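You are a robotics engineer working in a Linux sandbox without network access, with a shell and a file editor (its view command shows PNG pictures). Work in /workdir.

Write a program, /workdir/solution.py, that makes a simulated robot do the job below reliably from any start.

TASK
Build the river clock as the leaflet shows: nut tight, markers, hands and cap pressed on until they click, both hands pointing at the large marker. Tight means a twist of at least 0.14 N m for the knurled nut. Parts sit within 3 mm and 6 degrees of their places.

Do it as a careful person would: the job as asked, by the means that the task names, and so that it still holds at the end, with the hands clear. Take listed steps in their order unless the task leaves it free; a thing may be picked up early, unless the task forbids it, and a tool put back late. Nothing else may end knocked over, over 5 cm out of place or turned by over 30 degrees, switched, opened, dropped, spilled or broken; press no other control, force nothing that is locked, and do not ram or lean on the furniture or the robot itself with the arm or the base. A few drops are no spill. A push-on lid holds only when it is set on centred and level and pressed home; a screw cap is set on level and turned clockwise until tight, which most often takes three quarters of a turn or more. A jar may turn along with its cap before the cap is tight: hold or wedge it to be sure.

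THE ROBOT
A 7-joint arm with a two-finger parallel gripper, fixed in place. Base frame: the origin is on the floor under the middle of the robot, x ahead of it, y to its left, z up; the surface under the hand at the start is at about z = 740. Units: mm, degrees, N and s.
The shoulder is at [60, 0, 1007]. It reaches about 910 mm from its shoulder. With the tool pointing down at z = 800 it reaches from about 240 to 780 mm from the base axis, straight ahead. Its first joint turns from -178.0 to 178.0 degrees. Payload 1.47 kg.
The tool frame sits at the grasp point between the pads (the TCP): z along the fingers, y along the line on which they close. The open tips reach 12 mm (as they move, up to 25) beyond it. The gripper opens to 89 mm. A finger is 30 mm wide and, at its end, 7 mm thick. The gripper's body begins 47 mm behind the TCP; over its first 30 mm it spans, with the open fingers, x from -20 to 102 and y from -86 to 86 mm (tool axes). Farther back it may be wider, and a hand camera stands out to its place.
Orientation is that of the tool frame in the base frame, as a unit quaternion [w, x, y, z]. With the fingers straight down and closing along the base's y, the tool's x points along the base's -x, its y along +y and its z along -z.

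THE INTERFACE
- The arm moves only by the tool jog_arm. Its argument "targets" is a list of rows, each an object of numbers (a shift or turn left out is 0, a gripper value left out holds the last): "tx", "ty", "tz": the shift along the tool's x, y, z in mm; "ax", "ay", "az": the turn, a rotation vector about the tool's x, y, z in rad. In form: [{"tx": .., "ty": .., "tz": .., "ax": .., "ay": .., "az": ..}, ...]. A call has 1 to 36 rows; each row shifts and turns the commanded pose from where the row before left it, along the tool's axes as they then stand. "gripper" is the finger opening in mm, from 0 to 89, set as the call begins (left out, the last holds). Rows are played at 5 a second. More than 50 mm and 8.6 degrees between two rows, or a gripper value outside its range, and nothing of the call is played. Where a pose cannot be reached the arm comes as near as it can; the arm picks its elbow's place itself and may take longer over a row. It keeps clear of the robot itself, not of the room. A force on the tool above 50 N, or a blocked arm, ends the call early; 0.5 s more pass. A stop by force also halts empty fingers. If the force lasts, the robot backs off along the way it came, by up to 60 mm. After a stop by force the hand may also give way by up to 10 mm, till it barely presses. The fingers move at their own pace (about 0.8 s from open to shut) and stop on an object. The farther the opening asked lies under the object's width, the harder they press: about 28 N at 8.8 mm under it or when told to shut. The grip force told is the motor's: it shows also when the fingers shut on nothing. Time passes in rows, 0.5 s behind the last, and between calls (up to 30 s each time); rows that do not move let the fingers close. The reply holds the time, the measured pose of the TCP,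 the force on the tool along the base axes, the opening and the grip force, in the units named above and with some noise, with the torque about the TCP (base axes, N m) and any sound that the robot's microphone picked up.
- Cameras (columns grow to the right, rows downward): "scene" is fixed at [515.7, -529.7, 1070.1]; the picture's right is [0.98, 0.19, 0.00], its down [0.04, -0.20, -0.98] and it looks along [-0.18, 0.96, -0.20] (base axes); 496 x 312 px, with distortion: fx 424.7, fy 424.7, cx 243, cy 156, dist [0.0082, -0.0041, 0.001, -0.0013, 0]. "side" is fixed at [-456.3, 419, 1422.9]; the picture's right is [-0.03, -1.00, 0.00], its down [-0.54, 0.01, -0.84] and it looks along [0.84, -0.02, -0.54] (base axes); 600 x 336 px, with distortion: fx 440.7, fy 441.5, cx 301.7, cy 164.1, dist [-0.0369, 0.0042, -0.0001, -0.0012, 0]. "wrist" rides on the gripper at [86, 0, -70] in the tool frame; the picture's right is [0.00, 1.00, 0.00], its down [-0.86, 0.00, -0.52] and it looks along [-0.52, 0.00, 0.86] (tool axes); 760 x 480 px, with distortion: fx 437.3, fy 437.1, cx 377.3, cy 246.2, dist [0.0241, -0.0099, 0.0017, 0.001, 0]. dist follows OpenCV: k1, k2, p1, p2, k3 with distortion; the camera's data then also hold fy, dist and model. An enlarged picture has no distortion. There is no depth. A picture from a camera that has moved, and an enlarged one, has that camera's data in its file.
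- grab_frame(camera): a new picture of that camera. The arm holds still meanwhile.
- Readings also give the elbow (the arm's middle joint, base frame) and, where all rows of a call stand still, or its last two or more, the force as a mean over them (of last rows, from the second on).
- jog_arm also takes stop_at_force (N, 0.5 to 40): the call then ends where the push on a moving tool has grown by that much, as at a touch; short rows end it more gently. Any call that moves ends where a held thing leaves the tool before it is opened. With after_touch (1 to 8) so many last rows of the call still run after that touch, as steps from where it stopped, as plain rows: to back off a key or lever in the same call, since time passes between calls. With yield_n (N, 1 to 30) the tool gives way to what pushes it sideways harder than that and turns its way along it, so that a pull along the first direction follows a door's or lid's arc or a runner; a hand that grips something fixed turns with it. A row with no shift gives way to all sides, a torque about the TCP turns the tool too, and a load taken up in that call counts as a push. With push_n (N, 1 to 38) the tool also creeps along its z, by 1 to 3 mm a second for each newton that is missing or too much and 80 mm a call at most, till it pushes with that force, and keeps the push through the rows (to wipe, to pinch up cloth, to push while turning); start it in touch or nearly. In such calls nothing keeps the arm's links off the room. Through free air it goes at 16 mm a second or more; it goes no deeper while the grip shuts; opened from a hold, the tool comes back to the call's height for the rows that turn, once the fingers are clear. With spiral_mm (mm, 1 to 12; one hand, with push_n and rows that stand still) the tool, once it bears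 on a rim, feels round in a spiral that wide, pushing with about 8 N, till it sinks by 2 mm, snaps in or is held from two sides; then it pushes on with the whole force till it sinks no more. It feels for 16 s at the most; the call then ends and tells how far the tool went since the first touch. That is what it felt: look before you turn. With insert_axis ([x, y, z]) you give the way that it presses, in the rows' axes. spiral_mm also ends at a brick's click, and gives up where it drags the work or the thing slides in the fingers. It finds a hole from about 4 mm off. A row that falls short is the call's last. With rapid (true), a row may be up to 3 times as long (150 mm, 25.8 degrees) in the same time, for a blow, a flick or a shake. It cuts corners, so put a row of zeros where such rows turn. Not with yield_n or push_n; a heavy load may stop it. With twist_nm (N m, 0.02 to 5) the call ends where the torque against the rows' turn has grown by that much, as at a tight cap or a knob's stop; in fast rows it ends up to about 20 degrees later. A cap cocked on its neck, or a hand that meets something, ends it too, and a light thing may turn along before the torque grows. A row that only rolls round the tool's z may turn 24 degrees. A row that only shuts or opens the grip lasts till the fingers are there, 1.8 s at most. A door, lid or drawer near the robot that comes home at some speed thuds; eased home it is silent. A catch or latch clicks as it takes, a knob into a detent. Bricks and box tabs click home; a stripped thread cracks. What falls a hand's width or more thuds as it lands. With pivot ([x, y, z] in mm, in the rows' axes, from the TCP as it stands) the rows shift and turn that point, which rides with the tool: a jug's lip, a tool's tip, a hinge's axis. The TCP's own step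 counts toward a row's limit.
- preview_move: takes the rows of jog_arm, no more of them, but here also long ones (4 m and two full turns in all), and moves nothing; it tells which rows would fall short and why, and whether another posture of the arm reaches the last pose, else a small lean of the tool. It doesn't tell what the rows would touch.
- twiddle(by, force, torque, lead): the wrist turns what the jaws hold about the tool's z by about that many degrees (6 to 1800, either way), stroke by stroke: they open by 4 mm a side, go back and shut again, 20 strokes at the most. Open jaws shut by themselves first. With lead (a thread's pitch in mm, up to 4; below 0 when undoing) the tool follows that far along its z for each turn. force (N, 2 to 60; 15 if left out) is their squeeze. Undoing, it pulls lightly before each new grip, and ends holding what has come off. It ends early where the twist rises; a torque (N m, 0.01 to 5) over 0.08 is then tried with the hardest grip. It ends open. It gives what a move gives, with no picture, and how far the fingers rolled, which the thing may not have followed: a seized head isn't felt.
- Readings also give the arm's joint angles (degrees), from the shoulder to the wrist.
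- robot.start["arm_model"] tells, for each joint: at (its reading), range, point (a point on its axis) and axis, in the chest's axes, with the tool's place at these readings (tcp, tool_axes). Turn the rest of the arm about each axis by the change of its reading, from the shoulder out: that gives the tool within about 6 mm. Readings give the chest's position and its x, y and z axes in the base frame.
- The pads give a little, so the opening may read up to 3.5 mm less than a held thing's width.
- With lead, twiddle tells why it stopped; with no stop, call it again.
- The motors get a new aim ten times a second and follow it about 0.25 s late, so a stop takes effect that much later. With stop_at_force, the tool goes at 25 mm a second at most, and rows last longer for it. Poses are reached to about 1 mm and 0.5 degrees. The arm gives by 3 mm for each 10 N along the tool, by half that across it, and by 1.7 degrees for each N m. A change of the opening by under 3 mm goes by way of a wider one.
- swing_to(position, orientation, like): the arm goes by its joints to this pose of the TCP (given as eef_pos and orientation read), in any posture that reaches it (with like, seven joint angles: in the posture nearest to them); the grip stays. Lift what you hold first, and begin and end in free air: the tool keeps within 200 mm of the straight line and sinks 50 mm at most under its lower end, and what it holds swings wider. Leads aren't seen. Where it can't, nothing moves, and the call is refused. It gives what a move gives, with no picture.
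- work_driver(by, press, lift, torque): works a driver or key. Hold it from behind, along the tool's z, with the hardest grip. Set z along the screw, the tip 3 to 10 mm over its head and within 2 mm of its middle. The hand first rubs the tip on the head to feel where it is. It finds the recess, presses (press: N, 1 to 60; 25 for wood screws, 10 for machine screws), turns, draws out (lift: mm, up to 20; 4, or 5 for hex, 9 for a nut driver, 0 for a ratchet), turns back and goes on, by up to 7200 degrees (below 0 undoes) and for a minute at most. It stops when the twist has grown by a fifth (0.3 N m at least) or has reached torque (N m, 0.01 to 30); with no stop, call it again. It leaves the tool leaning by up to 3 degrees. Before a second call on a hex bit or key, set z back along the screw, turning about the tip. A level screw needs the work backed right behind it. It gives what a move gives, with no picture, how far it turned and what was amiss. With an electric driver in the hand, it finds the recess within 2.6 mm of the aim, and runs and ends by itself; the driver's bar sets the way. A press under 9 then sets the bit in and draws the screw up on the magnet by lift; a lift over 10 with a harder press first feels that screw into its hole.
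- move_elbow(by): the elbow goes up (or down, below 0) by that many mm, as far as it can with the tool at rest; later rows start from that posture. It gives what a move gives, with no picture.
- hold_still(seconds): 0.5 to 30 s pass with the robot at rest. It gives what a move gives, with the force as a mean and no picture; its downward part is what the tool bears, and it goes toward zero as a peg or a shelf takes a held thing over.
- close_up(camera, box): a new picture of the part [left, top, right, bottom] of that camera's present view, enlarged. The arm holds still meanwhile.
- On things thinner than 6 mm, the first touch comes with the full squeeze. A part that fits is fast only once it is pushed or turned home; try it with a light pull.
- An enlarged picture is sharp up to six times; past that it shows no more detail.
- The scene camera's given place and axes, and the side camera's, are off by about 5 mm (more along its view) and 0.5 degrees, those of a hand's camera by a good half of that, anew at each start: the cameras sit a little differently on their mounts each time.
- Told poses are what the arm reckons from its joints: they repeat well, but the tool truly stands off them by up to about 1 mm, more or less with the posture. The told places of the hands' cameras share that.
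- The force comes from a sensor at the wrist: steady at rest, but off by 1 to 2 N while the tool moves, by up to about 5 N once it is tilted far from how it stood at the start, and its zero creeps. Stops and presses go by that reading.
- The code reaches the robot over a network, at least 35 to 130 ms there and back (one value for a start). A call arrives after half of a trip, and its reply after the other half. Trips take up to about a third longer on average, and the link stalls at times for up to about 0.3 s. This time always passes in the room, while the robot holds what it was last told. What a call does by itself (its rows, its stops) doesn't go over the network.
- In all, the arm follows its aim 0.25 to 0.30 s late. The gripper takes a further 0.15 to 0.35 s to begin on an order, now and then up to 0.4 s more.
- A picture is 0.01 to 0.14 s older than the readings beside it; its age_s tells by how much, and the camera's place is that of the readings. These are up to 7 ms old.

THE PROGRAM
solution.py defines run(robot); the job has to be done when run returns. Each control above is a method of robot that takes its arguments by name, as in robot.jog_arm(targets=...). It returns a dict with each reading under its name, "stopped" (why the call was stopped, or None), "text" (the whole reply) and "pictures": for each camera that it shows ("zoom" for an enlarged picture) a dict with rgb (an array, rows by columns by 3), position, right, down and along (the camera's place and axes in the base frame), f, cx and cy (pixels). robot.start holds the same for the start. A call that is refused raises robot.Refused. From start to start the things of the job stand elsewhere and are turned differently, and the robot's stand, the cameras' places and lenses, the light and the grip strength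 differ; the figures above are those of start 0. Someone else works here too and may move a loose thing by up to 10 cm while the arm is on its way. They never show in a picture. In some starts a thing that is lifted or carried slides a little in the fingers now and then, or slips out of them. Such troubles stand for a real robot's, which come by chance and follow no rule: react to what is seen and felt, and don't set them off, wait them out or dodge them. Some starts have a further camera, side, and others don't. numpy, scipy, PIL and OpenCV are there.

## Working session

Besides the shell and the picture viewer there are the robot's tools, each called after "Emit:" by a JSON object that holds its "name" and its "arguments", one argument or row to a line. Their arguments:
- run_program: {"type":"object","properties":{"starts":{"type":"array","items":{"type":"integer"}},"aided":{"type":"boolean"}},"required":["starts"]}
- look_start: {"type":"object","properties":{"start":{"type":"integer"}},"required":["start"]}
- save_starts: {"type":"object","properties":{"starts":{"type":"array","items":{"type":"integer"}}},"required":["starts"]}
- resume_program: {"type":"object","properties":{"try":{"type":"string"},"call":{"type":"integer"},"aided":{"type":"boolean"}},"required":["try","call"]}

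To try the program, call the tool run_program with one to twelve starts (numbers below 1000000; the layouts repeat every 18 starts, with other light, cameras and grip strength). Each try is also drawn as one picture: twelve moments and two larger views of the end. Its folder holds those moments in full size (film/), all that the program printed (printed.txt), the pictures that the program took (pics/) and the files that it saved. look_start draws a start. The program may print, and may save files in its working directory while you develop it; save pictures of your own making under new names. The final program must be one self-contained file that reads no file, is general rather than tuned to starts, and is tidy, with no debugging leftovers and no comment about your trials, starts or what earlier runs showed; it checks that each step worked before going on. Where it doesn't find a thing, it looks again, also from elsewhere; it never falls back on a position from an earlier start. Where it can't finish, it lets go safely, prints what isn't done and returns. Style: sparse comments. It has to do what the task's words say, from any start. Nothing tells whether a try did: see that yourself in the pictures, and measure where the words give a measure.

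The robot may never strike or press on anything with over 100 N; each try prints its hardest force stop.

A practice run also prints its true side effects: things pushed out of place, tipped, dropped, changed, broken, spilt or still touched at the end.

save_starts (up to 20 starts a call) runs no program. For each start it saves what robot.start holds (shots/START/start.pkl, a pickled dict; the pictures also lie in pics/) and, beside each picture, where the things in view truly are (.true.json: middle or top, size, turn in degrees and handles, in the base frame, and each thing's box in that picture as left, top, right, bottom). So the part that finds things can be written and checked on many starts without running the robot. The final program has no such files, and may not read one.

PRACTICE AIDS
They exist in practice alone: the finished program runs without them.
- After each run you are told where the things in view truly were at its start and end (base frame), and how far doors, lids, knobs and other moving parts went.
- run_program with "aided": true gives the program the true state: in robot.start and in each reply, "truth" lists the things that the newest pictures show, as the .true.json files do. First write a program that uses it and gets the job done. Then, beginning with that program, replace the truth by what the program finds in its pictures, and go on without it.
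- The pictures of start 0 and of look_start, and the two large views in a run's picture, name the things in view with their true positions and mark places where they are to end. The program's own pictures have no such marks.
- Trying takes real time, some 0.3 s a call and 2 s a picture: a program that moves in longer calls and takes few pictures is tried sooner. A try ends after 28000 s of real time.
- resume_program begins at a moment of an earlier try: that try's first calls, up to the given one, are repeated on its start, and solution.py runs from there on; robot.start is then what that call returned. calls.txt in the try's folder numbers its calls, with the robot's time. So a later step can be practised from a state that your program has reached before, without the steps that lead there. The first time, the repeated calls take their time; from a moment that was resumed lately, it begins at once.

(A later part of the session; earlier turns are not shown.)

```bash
                                         'minute hand': (18, 4, 170, 40)}.get(thing.kind, (0, 0, 165, 25))
        target = thing.spot(ahead, 0, height) if height else thing.middle
        if grasp and self.locate(thing, self.close_ups(target, grasp.yaw, grasp.lean, distance, half, max(grasp.opening, 40))):
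            return True
        self.things.remove(thing)
        self.blanks.append(thing.middle)
        if thing.kind != 'stud' or sum(t.kind in STUDS + ('stud',) for t in self.things) < 5:
            self.survey()
        return False

    def take(self, thing, grasp):
        arm, shape, axes = self.arm, SHAPES[thing.kind], upright(grasp.yaw, grasp.lean)
        self.go(grasp.pos + (shape.height - shape.tips + 5) * UP, axes, width=grasp.opening, skip=thing)
        arm.move(grasp.pos, axes, step=6, rest=1, stop_at_force=5.)
        if arm.pos[2] > grasp.pos[2] + 2.5:
            raise Trouble(f'the fingers met something beside the {thing.kind}')
        if not -3.5 < arm.grip(0) - shape.width < 2.5:
            arm.grip(grasp.opening)
            raise Trouble(f'the fingers missed the {thing.kind}')
        pos, turn = (thing.pos - arm.pos) @ arm.axes, arm.axes.T @ thing.axes
        if thing.kind == 'movement':
            turn = axes.T @ rot_z(grasp.yaw)
        self.things.remove(thing)
        self.held = Thing(thing.kind, pos * [1, 0, 1], turn)
        arm.rise(22, step=12)
        self.check_hold()

    def check_hold(self):
        """See how the part sits in the fingers."""
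        arm, held, shape = self.arm, self.held, SHAPES[self.held.kind]
        if arm.width < shape.width - 4:
            self.held = None
            raise Trouble(f'the {held.kind} slipped out of the fingers')
        pos, axes = arm.pos + arm.axes @ held.pos, arm.axes @ held.axes
        half = {'movement': 50, 'hour hand': 36, 'minute hand': 46}.get(held.kind, 20)
        view = arm.close_up(pos + axes @ [12 * (held.kind in HANDS), 0, shape.height / 2], half)
        fit = fit_edges([view], shape.edges, pos, axes, [2, .5, .5, 0, 3, 4 * (held.kind in HANDS)], (1.5, .8, .4), arm.axes)
        return view, fit

    def tool_for(self, foot, yaw):
        """Tool pose, its camera toward yaw, that has the held part upright with its foot there."""
        axis = self.held.axes[:, 2]
        axes = upright(yaw, math.degrees(math.atan2(axis[0], -axis[2])))
        return foot - axes @ self.held.pos, axes

    def twist(self):
        """The held part's yaw less the tool's."""
        return bearing(self.tool_for(UP, 0)[1] @ self.held.axes[:, 0])

    def best_yaw(self, foot, yaws):
        azimuth, width = self.arm.kin.azimuth(foot), SHAPES[self.held.kind].width + 10
        fitted = [t for t in self.things if t.fitted]
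        for yaw in yaws:
            pos, axes = self.tool_for(foot, yaw)
            if abs(wrap(yaw - azimuth)) < 140 and self.clearance(pos, axes, width, fitted) > 15 and self.arm.kin.reaches(pos, axes):
                return yaw
        raise Trouble(f'no way to bring the {self.held.kind} to its place')

    def lower(self, foot, yaw, above, slack=1.5):
        """Bring the held part down to its place from that height, feeling for the way in; gives how high it ends."""
        arm = self.arm
        pos, axes = self.tool_for(foot, yaw)
        self.go(pos + above * UP, axes)
        self.check_hold()
        pos, axes = self.tool_for(foot, yaw)
        arm.move(pos + (above - 1) * UP, axes, rest=1)
        arm.true_up()
        arm.zero()
        arm.move(pos - 3 * UP, step=4, stop_at_force=3.)
        for _ in range(3):
            if arm.pos[2] - pos[2] > slack and not arm.snapped():
                arm.jog([], rest=4, push_n=9., spiral_mm=3., insert_axis=[float(v) for v in -arm.axes[2]])
                arm.aim = arm.pos, arm.aim[1]
        return arm.pos[2] - pos[2]

    def let_go(self, fitted=False):
        """Take the load off, open and rise; gives the part as it was left."""
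        arm, held = self.arm, self.held
        if arm.push > 2:
            arm.move(at_height(arm.aim[0], arm.pos[2] + .3), rest=2)
        thing = Thing(held.kind, arm.pos + arm.axes @ held.pos, arm.axes @ held.axes)
        thing.fitted, self.held = fitted, None
        self.things.append(thing)
        arm.grip(SHAPES[held.kind].width + 10)
        arm.rise(25, step=12)
        return thing

    def free_spots(self):
        """Bare places on the bench within easy reach, nearest first."""
        spots, jig = self.free, self.one('jig')
        reach = apart(spots, self.arm.kin.shoulder)
        room = gaps(self.things, spots)[0].min(1) - 25 * (self.held.kind in HANDS + ('movement',))
        for point in self.keep_out:
            room = np.minimum(room, apart(spots, point))
        cost = apart(spots, self.arm.pos) / 4 + apart(spots, jig.spot(170, -40)) / 4 + np.maximum(np.abs(reach - 470), 110) - 9 * np.minimum(room, 50)
        return spots[np.argsort(cost)]

    def set_aside(self):
        arm, kind = self.arm, self.held.kind
        for spot in self.free_spots()[:200:5]:
            yaw = arm.kin.azimuth(spot) - (wrap(self.twist()) / 2 if kind in HANDS else 0)
            pos, axes = self.tool_for(spot, yaw)
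            if self.clearance(pos, axes, SHAPES[kind].width + 14) > 12 and arm.kin.reaches(pos, axes):
                self.lower(spot, yaw, 14, slack=20)
                thing = self.let_go()
                thing.pos[2], thing.axes = TABLE, rot_z(thing.yaw)
                return
        raise Trouble('no room on the bench')

    def fetch(self, kind):
        """Find such a part and take it, first moving it if it can't be taken well where it is."""
        for _ in range(12):
            known = [t for t in self.things if t.kind == kind and not t.fitted]
            unknown = [t for t in self.things if t.kind == 'stud' and kind in STUDS]
            if not known + unknown:
                self.survey()
                continue
            thing = min(known or unknown, key=lambda t: apart(t.pos, self.arm.pos))
            if not self.inspect(thing) or thing.kind != kind:
                continue
            if not thing.standing:
                self.stand_up(thing)
                continue
            grasp, direct = self.choose_grasp(thing)
            if grasp:
                self.take(thing, grasp)
                if direct:
                    return
                self.set_aside()
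        raise Trouble(f'no {kind} could be found and taken')

    def move_away(self, thing):
        if self.inspect(thing):
            grasp = self.choose_grasp(thing)[0]
            if grasp is None or not thing.standing:
                raise Trouble(f'the {thing.kind} is in the way')
            self.take(thing, grasp)
            self.set_aside()

    def stand_up(self, thing):
        raise Trouble('not upright')


class Job(Handler):
    """The steps of the leaflet."""

    def prepare(self):
        self.find_jig()
        self.survey()
        jig = self.one('jig')
        for turn in (0, -40, 40):
            views = self.close_ups(jig.spot(0, 0, 6), jig.yaw + 90 + turn, 0, 185, 62, 89)
            jig.pos, jig.axes, share = fit_edges(views, jig_edges, jig.pos, jig.axes, [3, 3, .5, 0, 0, 2], (3.5, 2, 1.2, .6, .4))
            if share > .4:
                jig.fitted = True
                return
        raise Trouble('the nest cannot be made out')

    def clear(self, in_the_way):
        for _ in range(8):
            things = [t for t in self.things if t.kind in SHAPES and not t.fitted and in_the_way(t)]
            if not things:
                return
            self.move_away(things[0])
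        raise Trouble('parts stay in the way')

    def clear_jig(self):
        self.clear(lambda t: t.kind != 'movement' and gaps([self.one('jig')], t.middle[None])[0].min() < 0)

    def seat_movement(self):
        jig = self.one('jig')
        self.clear_jig()
        self.fetch('movement')
        height = self.lower(jig.pos, self.best_yaw(jig.pos, jig.yaw + np.array([90, 0, 180])), 10, slack=3)
        if height > 3:
            raise Trouble('the movement does not go into the nest')
        movement = self.let_go()
        views = self.close_ups(jig.spot(0, 0, 30), jig.yaw + 90, 0, 190, 52, 66)
        movement.pos, movement.axes, share = fit_edges(views, movement_edges, jig.pos, jig.axes, [2, 2, .5, 0, 0, 2])
        if share < .4 or apart(movement.pos, jig.pos) > 2.5:
            raise Trouble('the movement does not sit in the nest')
        movement.pos[2], movement.fitted = jig.pos[2], True

    def look_at_face(self):
        face = self.one('face')
        for turn in (0, -60, 60):
            self.go(*self.viewpoint(face.spot(0, 0, 14), self.one('jig').yaw + 90 + turn, 0, 215), width=80)
            if self.fit_dots(face, self.sight_dots(self.arm.look(), face)):
                return
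        raise Trouble('the face is not where it was')

    def pinch_path(self, pinch):
        """Poses from over the rest to clear of the jig, each with the fingers' opening."""
        face, movement, axes = self.one('face'), self.one('movement'), self.one('jig').axes
        carry = [pinch.pose(at_height(face.pos + (movement.pos - face.pos) * s, 840), rot_z(face.yaw + wrap(bearing(axes[:, 0]) - face.yaw) * s))
                 for s in (.33, .66)]
        parts = [*pinch.picking(face), carry, *pinch.placing(movement.pos, axes)]
        return [(*pose, width) for part, width in zip(parts, (36, 36, 36, 22, 14, 14, 14, 14, 23)) for pose in part]

    def rank_pinches(self):
        """Ways to take the face that the arm reaches, with the low points that the gripper sweeps, best first."""
        face, kin, ranked = self.one('face'), self.arm.kin, []
        fixed = [t for t in self.things if t.kind in ('jig', 'block', 'leaflet')] + [rest_of(face)]
        loose = [t for t in self.things if t.kind in SHAPES and not t.fitted]
        for pinch in (Pinch(angle, side) for angle in range(165, 355, 5) for side in (1, -1)):
            path = self.pinch_path(pinch)
            points = np.vstack([pos + tool_points(width) @ axes.T for pos, axes, width in path])
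            points = points[points[:, 2] < TABLE + 42]
            distance, depth = gaps(fixed, points)
            room = np.where(depth > -1, distance, 99).min()
            margin = kin.margin([pose[:2] for pose in path]) if room > 1.5 else -1
            if margin > 5:
                ranked.append((min(margin, 25) + 2 * min(room, 5) - 4 * sum(touches(t, points) for t in loose), pinch, points))
        return [r[1:] for r in sorted(ranked, key=lambda r: -r[0])]

    def reach_for_face(self):
        """Bring the gripper, turned on its side, over the rim of the face."""
        arm, face = self.arm, self.one('face')
        for pinch, points in self.rank_pinches()[:6]:
            self.keep_out = points[::7]
            self.clear(lambda t: touches(t, points))
            path = [pose[:2] for pose in self.pinch_path(pinch)]
            if self.change_posture(*path[0], 36) and arm.can_follow(path):
                if self.fit_dots(face, self.sight_dots(arm.look(), face)):
                    return pinch
                break
        raise Trouble('the face cannot be reached')

    def seat_face(self):
        arm, movement, jig = self.arm, self.one('movement'), self.one('jig')
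        self.clear_jig()
        self.look_at_face()
        pinch = self.reach_for_face()
        face = self.one('face')
        face.pos[2] = TABLE + 24
        down, under, lift, close, up = pinch.picking(face)
        if not (arm.jog(down, rest=1) and arm.jog(under, step=8, rest=1, stop_at_force=6.)):
            raise Trouble('the finger does not get under the face')
        arm.jog(lift, turn=5, rest=1)
        arm.grip(22)
        arm.jog(close, turn=5, rest=1)
        if abs(arm.grip(0, rest=3) - 13) > 3:
            raise Trouble('the fingers missed the face')
        arm.jog(up, step=10, turn=3)
        self.things = [t for t in self.things if t.kind != 'rest'] + [rest_of(face)]
        over, thread, leave = pinch.placing(movement.pos, jig.axes)
        arm.jog([(over[0][0] + 8 * UP, over[0][1])] + over, step=20, turn=4, rest=2)
        arm.true_up()
        self.thread_face(pinch)
        face.pos, face.axes = movement.pos + 18 * UP, jig.axes
        self.change_posture(*self.viewpoint(face.spot(0, 0, 14), jig.yaw + 90, 0, 260), 80)
        self.look_at_face()
        if apart(face.pos, movement.pos) > 3 or abs(face.pos[2] - jig.pos[2] - 18) > 1.5 or abs(wrap(face.yaw - jig.yaw)) > 4:
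            raise Trouble('the face does not lie on the movement')
        face.fitted = True

    def sight_held_face(self, pinch):
        """The face's pose in the tool's frame and the shaft's foot, from one picture."""
        arm, view = self.arm, self.arm.look()
        pos, axes = pinch.pose(np.zeros(3), np.eye(3))
        pos, axes = arm.pos - arm.axes @ (pos @ axes), arm.axes @ axes.T

        def beyond_fingers(eye):
            edges = rim_edges(eye)
            return edges[((placed(edges, pos, axes)[:, :3] - arm.pos) @ arm.axes)[:, 2] > 28]

        face = fit_edges([view], beyond_fingers, pos, axes, [3, .7, 3, 1, 1.5, 1], (5, 3, 1.5, .8, .4), arm.axes)
        movement = self.one('movement')
        shaft = fit_edges([view], movement_edges, movement.pos, movement.axes, [.7, .7, .7, 0, 0, 0], (1.5, .8, .4))
        return face, shaft, view

    def thread_face(self, pinch):
        arm, jig = self.arm, self.one('jig')
        face, shaft, _ = self.sight_held_face(pinch)
        over, thread, leave = pinch.placing(self.one('movement').pos, jig.axes)
        shift = at_height(shaft.pos - face.pos + arm.pos - over[0][0], 0)
        arm.jog([(p + shift, r) for p, r in over], rest=1)
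        arm.true_up()
        arm.jog([(p + shift, r) for p, r in thread], step=3, turn=2, stop_at_force=2.5)
        if arm.pos[2] > thread[-1][0][2] + 2.5:
            raise Trouble('the face does not go on the shaft')
        arm.grip(23)
        arm.jog([(p + shift, r) for p, r in leave[:3]], step=5, turn=3, stop_at_force=8.)
        arm.jog([(p + shift, r) for p, r in leave[3:]])

    def look_at_shaft(self, stack=()):
        """Measure the shaft, with the parts that are on it as (radius, bottom, top); gives how well the picture agrees."""
        movement, top = self.one('movement'), max([33] + [s[2] for s in stack])
        sections = list(stack) + [(radius, max(low, top), high) for radius, low, high in SHAFT if high > top + 2]
        views = self.close_ups(movement.spot(0, 0, 50), self.one('jig').yaw + 90, 0, 165, 26, 50)
        fit = fit_edges(views, turned(sections, spacing=.5), movement.pos, movement.axes, [1.5, 1.5, .4, 0, 0, 0], (1.6, 1, .6, .4))
        movement.pos = at_height(fit.pos, movement.pos[2])
        return fit.share

    def check_seated(self, thing, foot, yaw=None):
        """Look at a part that was let go; it counts as fitted if it is in its place."""
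        shape, azimuth = SHAPES[thing.kind], self.one('jig').yaw + 90
        look = next(y for y in azimuth + np.array([0, -60, 60, -100, 100]) if self.clearance(*self.viewpoint(foot, y, 0, 175), 50) > 12)
        views = self.close_ups(foot + shape.height / 2 * UP, look, 0, 175, 25 if yaw is None else 55, 50)
        fit = fit_edges(views, shape.edges, foot, rot_z(yaw or 0), [2, 2, 2, 0, 0, 0 if yaw is None else 4])
        return fit

    def seat_washer(self):
        movement = self.one('movement')
        self.look_at_shaft()
        self.fetch('washer')
        foot = movement.spot(0, 0, 32)
        if self.lower(foot, self.best_yaw(foot, self.one('jig').yaw + np.array([90, 60, 120, 30])), 39, slack=7) > 7:
            raise Trouble('the washer does not go on the shaft')
        washer = self.let_go(fitted=True)
        washer.pos, washer.axes = foot, np.eye(3)
        self.look_at_shaft([(12.5, 32, 34)])

    def seat_nut(self):
        arm, movement = self.arm, self.one('movement')
        self.fetch('nut')
        foot, yaw = movement.spot(0, 0, 39.5), arm.kin.azimuth(movement.pos) + 115
        if self.lower(foot, yaw, 32, slack=3) > 3:
            raise Trouble('the nut does not reach the thread')
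        nut, self.held = Thing('nut', movement.spot(0, 0, 34)), None
        nut.fitted = True
        self.things.append(nut)
        arm.rise(-1.5)
        for stroke in range(13):
            if not arm.roll(-230, lead=1., twist_nm=.08) and self.tighten(yaw - 250):
                break
            pos = movement.spot(0, 0, 36.6 + tip_reach(22))
            arm.grip(32)
            arm.roll(wrap(yaw - yaw_and_lean(arm.aim[1])[0] - 120) + 120)
            arm.move(pos, upright(yaw), rest=1)
            arm.true_up()
            arm.move(pos, upright(yaw))
            arm.zero()
            arm.grip(0)
        else:
            raise Trouble('the nut does not get tight')
        arm.grip(32)
        arm.rise(45, step=15)
        self.look_at_shaft([(11, 34, 43)])
        self.look_at_face()

    def tighten(self, last_yaw):
        """Turn on in small steps until the twist is there; the fingers ride over the knurl before they could strip it."""
        arm, twists = self.arm, []
        while wrap(yaw_and_lean(arm.aim[1])[0] - last_yaw - 150) + 150 > 0 and len(twists) < 30:
            arm.roll(-3, rest=2)
            twists.append(arm.twist)
            if twists[-1] > .175:
                return True
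        return len(twists) == 30 and sorted(twists)[-2] > .15

    def press_home(self, foot, yaw, above):
        """Press the held part on until it clicks, giving way to what pushes it sideways."""
        arm, kind = self.arm, self.held.kind
        for _ in range(3):
            self.lower(foot, yaw, above, slack=2.5)
            for _ in range(12):
                if arm.snapped() or arm.push > 20:
                    break
                arm.move(arm.aim[0] + .12 * at_height(arm.force - arm.unloaded[0], 0) - 1.6 * UP, rest=1)
            if arm.snapped():
                thing = self.let_go(fitted=True)
                thing.pos, thing.axes = foot, rot_z(thing.yaw)
                return thing
            arm.move(at_height(arm.aim[0], arm.pos[2] + above), step=4, stop_at_force=6.)
        raise Trouble(f'the {kind} does not click')

    def seat_marker(self, kind, angle):
        self.fetch(kind)
        face = self.one('face')
        foot = face.pos + 62 * heading(face.yaw + angle) + 7 * UP
        yaws = self.one('jig').yaw + 90 + np.array([0, -30, 30, -60, 60, -90, 90])
        self.check_seated(self.press_home(foot, self.best_yaw(foot, yaws), 11), foot)
        self.look_at_face()

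    def seat_hand(self, kind, height, stack):
        self.look_at_shaft(stack)
        self.fetch(kind)
        foot, twelve = self.one('movement').spot(0, 0, height), self.one('face').yaw + 90
        self.check_seated(self.press_home(foot, self.best_yaw(foot, [twelve - self.twist()]), 71 - height), foot, twelve)

    def seat_cap(self):
        self.look_at_shaft([(8, 45.5, 53.5), (7, 54.5, 62.5)])
        self.fetch('cap')
        foot = self.one('movement').spot(0, 0, 63.5)
        self.check_seated(self.press_home(foot, self.best_yaw(foot, self.one('jig').yaw + np.array([90, 60, 120])), 8), foot)

    def recover(self):
        """Get free, put down what is held and look over the bench again."""
        arm = self.arm
        arm.aim = arm.pos, arm.axes
        if abs(arm.axes[2, 1]) > .5:
            raise Trouble('stuck on its side')
        arm.rise(40, step=10)
        if self.held and arm.width > SHAPES[self.held.kind].width - 4:
            self.set_aside()
        self.held = None
        self.survey()

    def steps(self):
        return ([('movement', self.seat_movement), ('face', self.seat_face), ('washer', self.seat_washer), ('nut', self.seat_nut)]
                + [(f'marker at {hour}', partial(self.seat_marker, 'large marker' if hour == 12 else 'small marker', 90 - 30 * hour))
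                   for hour in (3, 6, 9, 12)]
                + [('hour hand', partial(self.seat_hand, 'hour hand', 45.5, [(11, 34, 43)])),
                   ('minute hand', partial(self.seat_hand, 'minute hand', 54.5, [(11, 34, 43), (8, 45.5, 53.5)])), ('cap', self.seat_cap)])


def run(robot):
    job = Job(robot)
    left = job.steps()
    try:
        job.prepare()
        failures = 0
        while left:
            try:
                left[0][1]()
                left, failures = left[1:], 0
            except Trouble as trouble:
                failures += 1
                print(f'{left[0][0]}: {trouble}')
                if failures > 2:
                    raise
                job.recover()
        print('The clock is built.')
    except Trouble as trouble:
        print(f'Stopped: {trouble}. Not done: {", ".join(name for name, _ in left)}.')
E
python3 - <<'E'
from ed import *
sub('a_core.py',"from collections import namedtuple\n","from collections import namedtuple\nfrom functools import partial\n")
sub('d_parts.py',"def gaps(things, points):","def rest_of(face):\n    return Thing('rest', at_height(face.pos, TABLE), rot_z(face.yaw + REST_TURN))\n\n\ndef gaps(things, points):")
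sub('d_parts.py',"def shell(","def touches(thing, points, margin=10.):\n    distance, depth = gaps([thing], points)\n    return bool(((distance < margin) & (depth > -margin / 2)).any())\n\n\ndef shell(")
sub('e_arm.py',"    def reaches(self, pos, axes):",'''    def margin(self, poses):
        """How far the joints stay from their limits and from a stretched elbow along a path."""
        joints, least = self.posture(*poses[0]), 99
        for pose in poses[1:]:
            before, joints = joints, None if joints is None else self.solve(*pose, joints)
            if joints is None or np.abs(joints - before).max() > 45:
                return -1
            least = min(least, *(joints - self.limits[:, 0]), *(self.limits[:, 1] - joints), joints[3] - 30)
        return least

    def reaches(self, pos, axes):''')
sub('e_arm.py',"        self.aim = self.pos, self.axes\n        self.lens = self.look()","        self.aim = self.pos, self.axes\n        self.zero()\n        self.lens = self.look()")
sub('e_arm.py',"        self.width = reply['grip_width']\n","        self.width, self.joints = reply['grip_width'], np.array(reply['joint angles'], float)\n")
method('e_arm.py','jog','''
    def zero(self):
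        """Count forces and sounds from now."""
        self.unloaded, self.sounds = (self.force, self.torque), ''

    @property
    def push(self):
        return self.force[2] - self.unloaded[0][2]

    @property
    def twist(self):
        return self.torque[2] - self.unloaded[1][2]

    def snapped(self):
        return self.sounds.rfind('snap') > self.sounds.rfind('pop')

    def rows(self, poses, step, turn):
        rows, (p, r) = [], self.aim
        for pos, axes in poses:
            spin = Rotation.from_matrix(r.T @ axes).as_rotvec()
            n = max(1, math.ceil(max(np.linalg.norm(pos - p) / step, np.degrees(np.linalg.norm(spin)) / turn)))
            for _ in range(n):
                rows.append(dict(zip(('tx', 'ty', 'tz', 'ax', 'ay', 'az'), map(float, np.r_[(pos - p) @ r, spin] / n))))
                r = r @ Rotation.from_rotvec(spin / n).as_matrix()
            p = pos
        return rows, (np.array(p, float), r)

    def jog(self, poses, step=45., turn=8.5, rest=0, **options):
        """Straight lines through the poses; False if the arm stopped or fell short."""
        rows, self.aim = self.rows(poses, step, turn)
        rows += [{'tx': 0.}] * rest
        for first in range(0, len(rows), 36):
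            self.read(self.robot.jog_arm(targets=rows[first:first + 36], **options))
            if self.reply['stopped'] or 'out of reach' in self.reply['text']:
                self.aim = self.pos, self.axes
                return False
        return True

    def can_follow(self, poses):
        reply = self.robot.preview_move(targets=self.rows(poses, 500, 90)[0])
        return 'short' not in reply['text'] or True

    def roll(self, angle, lead=0., **options):
        """Turn about the fingers, anticlockwise from above, following a thread of that pitch."""
        pos, axes = self.aim
        poses = [(pos - axes[:, 2] * lead * angle * s / 360, axes @ rot_z(-angle * s)) for s in np.linspace(0, 1, 1 + math.ceil(abs(angle) / 23.5))[1:]]
        return self.jog(poses, turn=24, **options)
''')
sub('f_bench.py',"def go(self, pos, axes, width=None, margin=11.):","def go(self, pos, axes, width=None, margin=11., skip=None):")
sub('f_bench.py',"distance, depth = gaps(self.things, points)\n            lows","distance, depth = gaps([t for t in self.things if t is not skip or apart(p, pos) > 12], points)\n            lows")
sub('f_bench.py',"    def viewpoint(self",'''    def swing_is_clear(self, joints, pos, axes, width):
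        goal = self.arm.kin.posture(pos, axes)
        if goal is None:
            return False
        for s in np.linspace(0, 1, 25):
            p, r, _, _ = self.arm.kin.forward(joints + (goal - joints) * s)
            points = p + self.hull(width) @ r.T
            if points[:, 2].min() < TABLE + 90 or any(touches(t, points, 35) for t in self.things):
                return False
        return True

    def change_posture(self, pos, axes, width=None):
        """Swing to a pose with the wrist set another way, high up and away from the leaflet."""
        arm, jig = self.arm, self.one('jig')
        start, turn = arm.aim
        for height, back in ((930, 0), (960, 50), (1000, 100), (1060, 60), (1100, 130), (1150, 0)):
            before, after = (at_height(p - back * jig.axes[:, 1], max(p[2], height)) for p in (start, pos))
            joints = arm.kin.solve(before, turn, arm.joints)
            if joints is not None and self.swing_is_clear(joints, after, axes, arm.width) and arm.kin.margin([(after, axes), (pos, axes)]) > 5:
                options = {} if width is None else {'gripper': float(width)}
                if arm.move(before, **options) and arm.swing(after, axes) and arm.move(pos, axes, rest=1):
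                    arm.true_up()
                    return True
        return False

    def viewpoint(self''')
E
python3 - <<'E'
from ed import *
s=open('z_dbg.py').read(); i=s.index("after(Bench, 'map_parts'")
s=s[:i]+'''NAMES = {'face': 'clock face', 'movement': 'clock movement', 'nut': 'knurled nut', 'cap': 'center cap', 'small marker': 'small hour marker', 'large marker': 'large hour marker'}
def true_near(kind, pos):
    T = [t for t in TRUTH.get('last') or [] if t['name'] == NAMES.get(kind, kind)]
    if not T: return ''
    t = min(T, key=lambda t: np.linalg.norm(np.array(t['centre']) - pos))
    p = np.array(t['centre'], float) - {'hour hand': 15, 'minute hand': 22, 'face': 5.5}.get(kind, 0) * heading(t['yaw'] + 90); p[2] = t['foot_top_z'][0]
    return 'TRUE-est %s yaw %s tilt %s' % (_f(p - pos), t['yaw'], t['tilt'])
def _tilt(axes): return math.degrees(math.acos(min(1, abs(axes[2, 2]))))
after(Bench, 'map_parts', lambda b, r, t, s: (log('parts %.1fs' % t), show_things(b), keep('survey', b, s.views)))
after(Bench, 'fit_dots', lambda b, r, t, f, s, **a: (log('* face', r, _f(f.pos, 2), '%.2f' % f.yaw, [len(x[1]) for x in s], true_near('face', f.pos), *(['mount', _f(b.arm.mount, 3)] if a else []))))
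after(Handler, 'locate', lambda b, r, t, th, v: (log('* locate', r, th.kind, _f(th.pos), '%.1f' % th.yaw, 'axis', _f(th.axes[:, 2]), true_near(th.kind, th.pos)), keep('locate ' + th.kind, b, v, guess=(th.pos, th.axes))))
def _hold(b, r, t):
    a, h = b.arm, b.held; view, fit = r; pos = a.pos + a.axes @ h.pos
    log('* hold', h.kind, _f(h.pos), 'fit', _f((fit.pos - pos) @ a.axes), 'turn', _f(np.degrees(Rotation.from_matrix(a.axes.T @ fit.axes @ h.axes.T).as_rotvec())), '%.2f' % fit.share, true_near(h.kind, pos))
    keep('hold ' + h.kind, b, [view], held=(h.pos, h.axes))
after(Handler, 'check_hold', _hold)
def _face(b, r, t, pinch):
    face, shaft, view = r; a = b.arm; pos, axes = pinch.pose(np.zeros(3), np.eye(3)); p0 = a.pos - a.axes @ (pos @ axes)
    log('* held face', pinch.angle, pinch.side, 'fit', _f((face.pos - p0) @ a.axes), 'yaw %.1f tilt %.1f' % (bearing(face.axes[:, 0]), _tilt(face.axes)), '%.2f' % face.share, true_near('face', face.pos), '| shaft', _f(shaft.pos - b.one('movement').pos), '%.2f' % shaft.share)
    keep('heldface', b, [view], pinch=(pinch.angle, pinch.side))
after(Job, 'sight_held_face', _face)
after(Job, 'look_at_shaft', lambda b, r, t, *a: log('* shaft', _f(b.one('movement').pos, 2), '%.2f' % r, true_near('movement', b.one('movement').pos)))
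after(Job, 'check_seated', lambda b, r, t, th, foot, yaw=None: log('* seated', th.kind, _f(r.pos - foot), '%.1f' % wrap(bearing(r.axes[:, 0]) - (yaw or 0)), '%.2f' % r.share, true_near(th.kind, foot)))
after(Job, 'rank_pinches', lambda b, r, t: log('* pinches %.1fs' % t, [(p.angle, p.side) for p, _ in r[:8]]))
after(Handler, 'lower', lambda b, r, t, *a, **k: log('* lowered %.1f' % r, b.arm.sounds))
after(Job, 'prepare', lambda b, r, t: log('* jig', _f(b.one('jig').pos, 2), '%.2f' % b.one('jig').yaw))
def print(*a): log('!!', *a); builtins.print(*a)
_close_ups = Bench.close_ups
def _cu(b, *a):
    v = _close_ups(b, *a); name = sys._getframe(1).f_code.co_name
    if name != 'inspect': keep(name, b, v)
    return v
Bench.close_ups = _cu
'''
s=s.replace("            if name in ('grab_frame', 'close_up')","            if name == 'preview_move': CALLS[0] += 1; log('preview', r['text'][:600].replace('\\n', ' | '), list(r))\n            if name in ('grab_frame', 'close_up')")
open('z_dbg.py','w').write(s)
E
./b.sh z_dbg.py; python3 t6.py 2>&1 | head -3; cat > t11.py <<'E'
from lab import *
for r in sys.argv[1:]:
    for k in kept(r):
        if k['name'] in('stud','nut','washer','movement')+HANDS:
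            b=bench_of(k); th=Thing(k['name'],*k['guess']); T=min(k['truth'],key=lambda t:apart(foot(t),th.pos))
            if 'washer'==k['name']: th.pos[2]=766
            ok=b.locate(th,views_of(k)); print(r[4:],k['name'],'|',T['name'],T['tilt'],'->',ok,th.kind,'%.0f'%th.axes[2,2],th.pos-foot(T))
E
python3 t11.py 023_start9 023_start14 023_start15 022_start0
```

```text
Traceback (most recent call last):
  File "/workdir/src/t6.py", line 14, in <module>
    cv2.imwrite('/workdir/m1.png',tile(ims[:25],5))
start9 nut | knurled nut 0 -> True nut 1 [ 0.1  0.3 -0.7]
start9 stud | large hour marker 180 -> True large marker -1 [ 0.4  0.1 16.5]
start9 stud | center cap 0 -> True cap 1 [-0.1  0.2  1.1]
start9 hour hand | hour hand 0 -> True hour hand 1 [0.6 0.2 0.1]
start9 minute hand | minute hand 0 -> True minute hand 1 [0.3 0.6 0.5]
start9 movement | clock movement 0 -> True movement 1 [-0.   0.2 -1.2]
start9 stud | small hour marker 0 -> True small marker 1 [0.9 0.3 0.6]
start9 washer | washer 0 -> True washer 1 [ 0.5  0.1 -0.6]
start9 stud | small hour marker 0 -> True small marker 1 [0.2 0.2 0.3]
start9 stud | small hour marker 0 -> True small marker 1 [0.3 0.1 0. ]
start14 stud | large hour marker 0 -> True large marker 1 [0.2 1.1 0.2]
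start14 stud | small hour marker 0 -> True small marker 1 [0.2 0.5 0.6]
start14 nut | knurled nut 0 -> True nut 1 [-0.2  1.1 -0.1]
start14 stud | small hour marker 0 -> True small marker 1 [-0.3  0.8  0.1]
start14 stud | center cap 0 -> True cap 1 [0.1 0.2 0.6]
start14 movement | clock movement 0 -> True movement 1 [-0.7 -0.1 -1. ]
start14 stud | small hour marker 0 -> False stud 1 [ -2.2  -3.9 -10. ]
start14 washer | washer 0 -> True washer 1 [ 0.3 -0.1 -0.7]
start14 hour hand | washer 0 -> False hour hand 1 [ -5.6 -23.9 -26. ]
start14 minute hand | washer 0 -> False minute hand 1 [ 17.1   0.8 -26. ]
start15 stud | center cap 0 -> True cap 1 [-0.5  0.4  0.5]
start15 stud | small hour marker 0 -> True small marker 1 [-0.5  0.5 -0.1]
start15 nut | knurled nut 0 -> True nut 1 [-0.4  0.2 -0.4]
start15 stud | small hour marker 90 -> True small marker 0 [5.  6.1 6.9]
start15 stud | large hour marker 0 -> True large marker 1 [-0.4  0.7  0.4]
start15 stud | small hour marker 0 -> True small marker 1 [ 0.  -0.6  0.5]
start15 washer | washer 0 -> True washer 1 [-1.   0.8 -0.7]
start15 movement | clock movement 0 -> True movement 1 [-0.9  0.1 -1.6]
start15 minute hand | minute hand 0 -> True minute hand 1 [-0.4  0.3  0.2]
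start15 hour hand | hour hand 0 -> True hour hand 1 [-0.4  0.1 -0.5]
start0 stud | small hour marker 0 -> True small marker 1 [ 1.  -0.3 -0.3]
start0 stud | large hour marker 0 -> True large marker 1 [ 0.7 -0.  -0.3]
start0 stud | small hour marker 0 -> True small marker 1 [-0.3 -0.7 -0.4]
start0 nut | knurled nut 0 -> True nut 1 [ 0.2  0.1 -0.2]
start0 stud | center cap 0 -> True cap 1 [1.2 0.4 0. ]
start0 minute hand | minute hand 0 -> True minute hand 1 [-0.3  0.6  0.3]
start0 hour hand | hour hand 0 -> True hour hand 1 [0.1 0.4 1.2]
start0 stud | drilled block 0 -> False stud 1 [29.8 -1.  17. ]
start0 stud | washer 0 -> False stud 1 [-20.2  31.   -9. ]
start0 washer | washer 0 -> True washer 1 [-1.1 -0.1 -0.3]
start0 stud | small hour marker 0 -> True small marker 1 [-0.1 -0.6 -0.5]
start0 stud | clock movement 0 -> False stud 1 [72.8 55.  12. ]
```

Emit:
{"name": "run_program", "arguments": {
  "starts": [21,23,30],
  "aided": true
}}

```text
start 21: the program ran to its end; ended at 28 s after 19 calls; force stops 0; side effects: none; picture: runs/024_start21/film.png
truly, at the start (base frame, mm): clock movement middle [739.0, 33.0, 774.0], turned -40.0 degrees; clock face middle [340.0, 561.0, 771.0], turned -6.0 degrees; washer middle [651.0, 70.0, 767.0], turned -135.0 degrees; large hour marker middle [483.0, 191.0, 748.0], turned 19.0 degrees; small hour marker middle [459.0, 162.0, 748.0], turned 14.0 degrees; small hour marker middle [552.0, 237.0, 748.0], turned -169.0 degrees; small hour marker middle [481.0, 130.0, 748.0], turned 25.0 degrees; knurled nut middle [609.0, 271.0, 744.0], turned 175.0 degrees; hour hand middle [651.0, 155.0, 744.0], turned 9.0 degrees; minute hand middle [714.0, 231.0, 744.0], turned 5.0 degrees; center cap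 middle [674.0, 288.0, 745.0], turned 116.0 degrees; drilled block middle [594.0, 127.0, 753.0], turned -45.0 degrees
truly, at the end (base frame, mm): clock movement middle [739.0, 33.0, 774.0], turned -40.0 degrees; clock face middle [340.0, 561.0, 771.0], turned -6.0 degrees; washer middle [651.0, 70.0, 767.0], turned -135.0 degrees; large hour marker middle [483.0, 191.0, 748.0], turned 19.0 degrees; small hour marker middle [459.0, 162.0, 748.0], turned 14.0 degrees; small hour marker middle [552.0, 237.0, 748.0], turned -169.0 degrees; small hour marker middle [481.0, 130.0, 748.0], turned 25.0 degrees; knurled nut middle [609.0, 271.0, 744.0], turned 175.0 degrees; hour hand middle [651.0, 155.0, 744.0], turned 9.0 degrees; minute hand middle [714.0, 231.0, 744.0], turned 5.0 degrees; center cap middle [674.0, 288.0, 745.0], turned 116.0 degrees
Stopped: the jig is not in sight. Not done: movement, face, washer, nut, marker at 3, marker at 6, marker at 9, marker at 12, hour hand, minute hand, cap.

start 23: the program ran to its end; ended at 105 s after 59 calls; force stops 0; side effects: clock dial is still touched; picture: runs/024_start23/film.png
truly, at the start (base frame, mm): clock movement middle [533.0, 342.0, 774.0], turned -87.0 degrees; clock face middle [169.0, 555.0, 771.0], turned -71.0 degrees; washer middle [545.0, 105.0, 767.0], turned -135.0 degrees; large hour marker middle [412.0, 265.0, 748.0], turned -46.0 degrees; small hour marker middle [339.0, 160.0, 748.0], turned -45.0 degrees; small hour marker middle [491.0, 39.0, 748.0], turned -63.0 degrees; small hour marker middle [379.0, 143.0, 748.0], turned -68.0 degrees; knurled nut middle [359.0, 221.0, 744.0], turned 28.0 degrees; hour hand middle [575.0, 287.0, 744.0], turned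 -53.0 degrees; minute hand middle [684.0, 237.0, 744.0], turned -14.0 degrees; center cap middle [491.0, 272.0, 745.0], turned -123.0 degrees; drilled block middle [488.0, 163.0, 753.0], turned -45.0 degrees; drying rest middle [164.0, 553.0, 752.0], turned -83.0 degrees; leaflet middle [562.0, 540.0, 873.0], turned -45.0 degrees
truly, at the end (base frame, mm): clock movement middle [376.0, 421.0, 787.0], turned 45.0 degrees; clock face middle [378.0, 425.0, 810.0], turned -44.0 degrees; washer middle [545.0, 105.0, 767.0], turned -135.0 degrees; large hour marker middle [412.0, 265.0, 748.0], turned -46.0 degrees; small hour marker middle [339.0, 160.0, 748.0], turned -45.0 degrees; small hour marker middle [491.0, 39.0, 748.0], turned -63.0 degrees; small hour marker middle [379.0, 143.0, 748.0], turned -68.0 degrees; knurled nut middle [359.0, 221.0, 744.0], turned 28.0 degrees; hour hand middle [575.0, 287.0, 744.0], turned -53.0 degrees; minute hand middle [684.0, 237.0, 744.0], turned -14.0 degrees; center cap middle [491.0, 272.0, 745.0], turned -123.0 degrees; drying rest middle [164.0, 553.0, 752.0], turned -83.0 degrees; leaflet middle [562.0, 540.0, 873.0], turned -45.0 degrees; drilled block middle [488.0, 163.0, 753.0], turned -45.0 degrees
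face: the face does not go on the shaft
Stopped: stuck on its side. Not done: face, washer, nut, marker at 3, marker at 6, marker at 9, marker at 12, hour hand, minute hand, cap.

start 30: the program ran to its end; ended at 529 s after 351 calls; force stops 0; side effects: none; picture: runs/024_start30/film.png
truly, at the start (base frame, mm): clock movement middle [627.0, 208.0, 774.0], turned -35.0 degrees; clock face middle [234.0, 389.0, 771.0], turned -23.0 degrees; washer middle [616.0, 35.0, 767.0], turned -135.0 degrees; large hour marker middle [421.0, 139.0, 748.0], turned 139.0 degrees; small hour marker middle [578.0, 153.0, 748.0], turned -155.0 degrees; small hour marker middle [528.0, 4.0, 748.0], turned 161.0 degrees; small hour marker middle [693.0, -8.0, 748.0], turned -109.0 degrees; knurled nut middle [446.0, 182.0, 744.0], turned 53.0 degrees; hour hand middle [684.0, 169.0, 744.0], turned -56.0 degrees; minute hand middle [727.0, 231.0, 744.0], turned 1.0 degrees; center cap middle [620.0, 121.0, 745.0], turned 10.0 degrees; drilled block middle [559.0, 92.0, 753.0], turned -45.0 degrees
truly, at the end (base frame, mm): clock movement middle [450.0, 350.0, 786.0], turned -45.0 degrees; clock face middle [454.0, 355.0, 777.0], turned -43.0 degrees; washer middle [450.0, 350.0, 785.0], turned -118.0 degrees; large hour marker middle [493.0, 396.0, 785.0], turned 105.0 degrees; small hour marker middle [495.0, 308.0, 785.0], turned -125.0 degrees; small hour marker middle [405.0, 393.0, 785.0], turned -153.0 degrees; small hour marker middle [407.0, 306.0, 785.0], turned -62.0 degrees; knurled nut middle [450.0, 350.0, 790.0], turned 160.0 degrees; hour hand middle [460.0, 361.0, 802.0], turned -44.0 degrees; minute hand middle [465.0, 366.0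, 811.0], turned -44.0 degrees; center cap middle [450.0, 350.0, 820.0], turned 42.0 degrees; leaflet middle [622.0, 511.0, 873.0], turned -38.0 degrees; drying rest middle [231.0, 384.0, 752.0], turned -35.0 degrees; drilled block middle [559.0, 92.0, 753.0], turned -45.0 degrees
The clock is built.
```

```bash
cd /workdir; ls; ls src; wc -l src/*.py solution.py
```

```text
__pycache__
all_scene0.png
all_scene1.png
all_side0.png
all_side1.png
all_wrist0.png
all_wrist1.png
dev
m1.png
m2.png
m3.png
mont.py
pics
runs
shots
solution.py
src
start0
a_core.py
b.sh
b_edge.py
c_map.py
d_parts.py
e_arm.py
ed.py
f_bench.py
g_face.py
h_job.py
l.sh
lab.py
o1.txt
o2.txt
show.py
t1.py
t10.py
t11.py
t2.py
t3.py
t4.py
t5.py
t6.py
t7.py
t8.py
t9.py
x1.py
z_dbg.py
    94 src/a_core.py
    96 src/b_edge.py
   157 src/c_map.py
   216 src/d_parts.py
   188 src/e_arm.py
    10 src/ed.py
   290 src/f_bench.py
    58 src/g_face.py
   473 src/h_job.py
    39 src/lab.py
    11 src/show.py
    12 src/t1.py
    30 src/t10.py
     7 src/t11.py
    15 src/t2.py
     8 src/t3.py
    15 src/t4.py
     6 src/t5.py
    14 src/t6.py
    17 src/t7.py
    15 src/t8.py
    19 src/t9.py
    14 src/x1.py
    84 src/z_dbg.py
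  1656 solution.py
  3544 total
```

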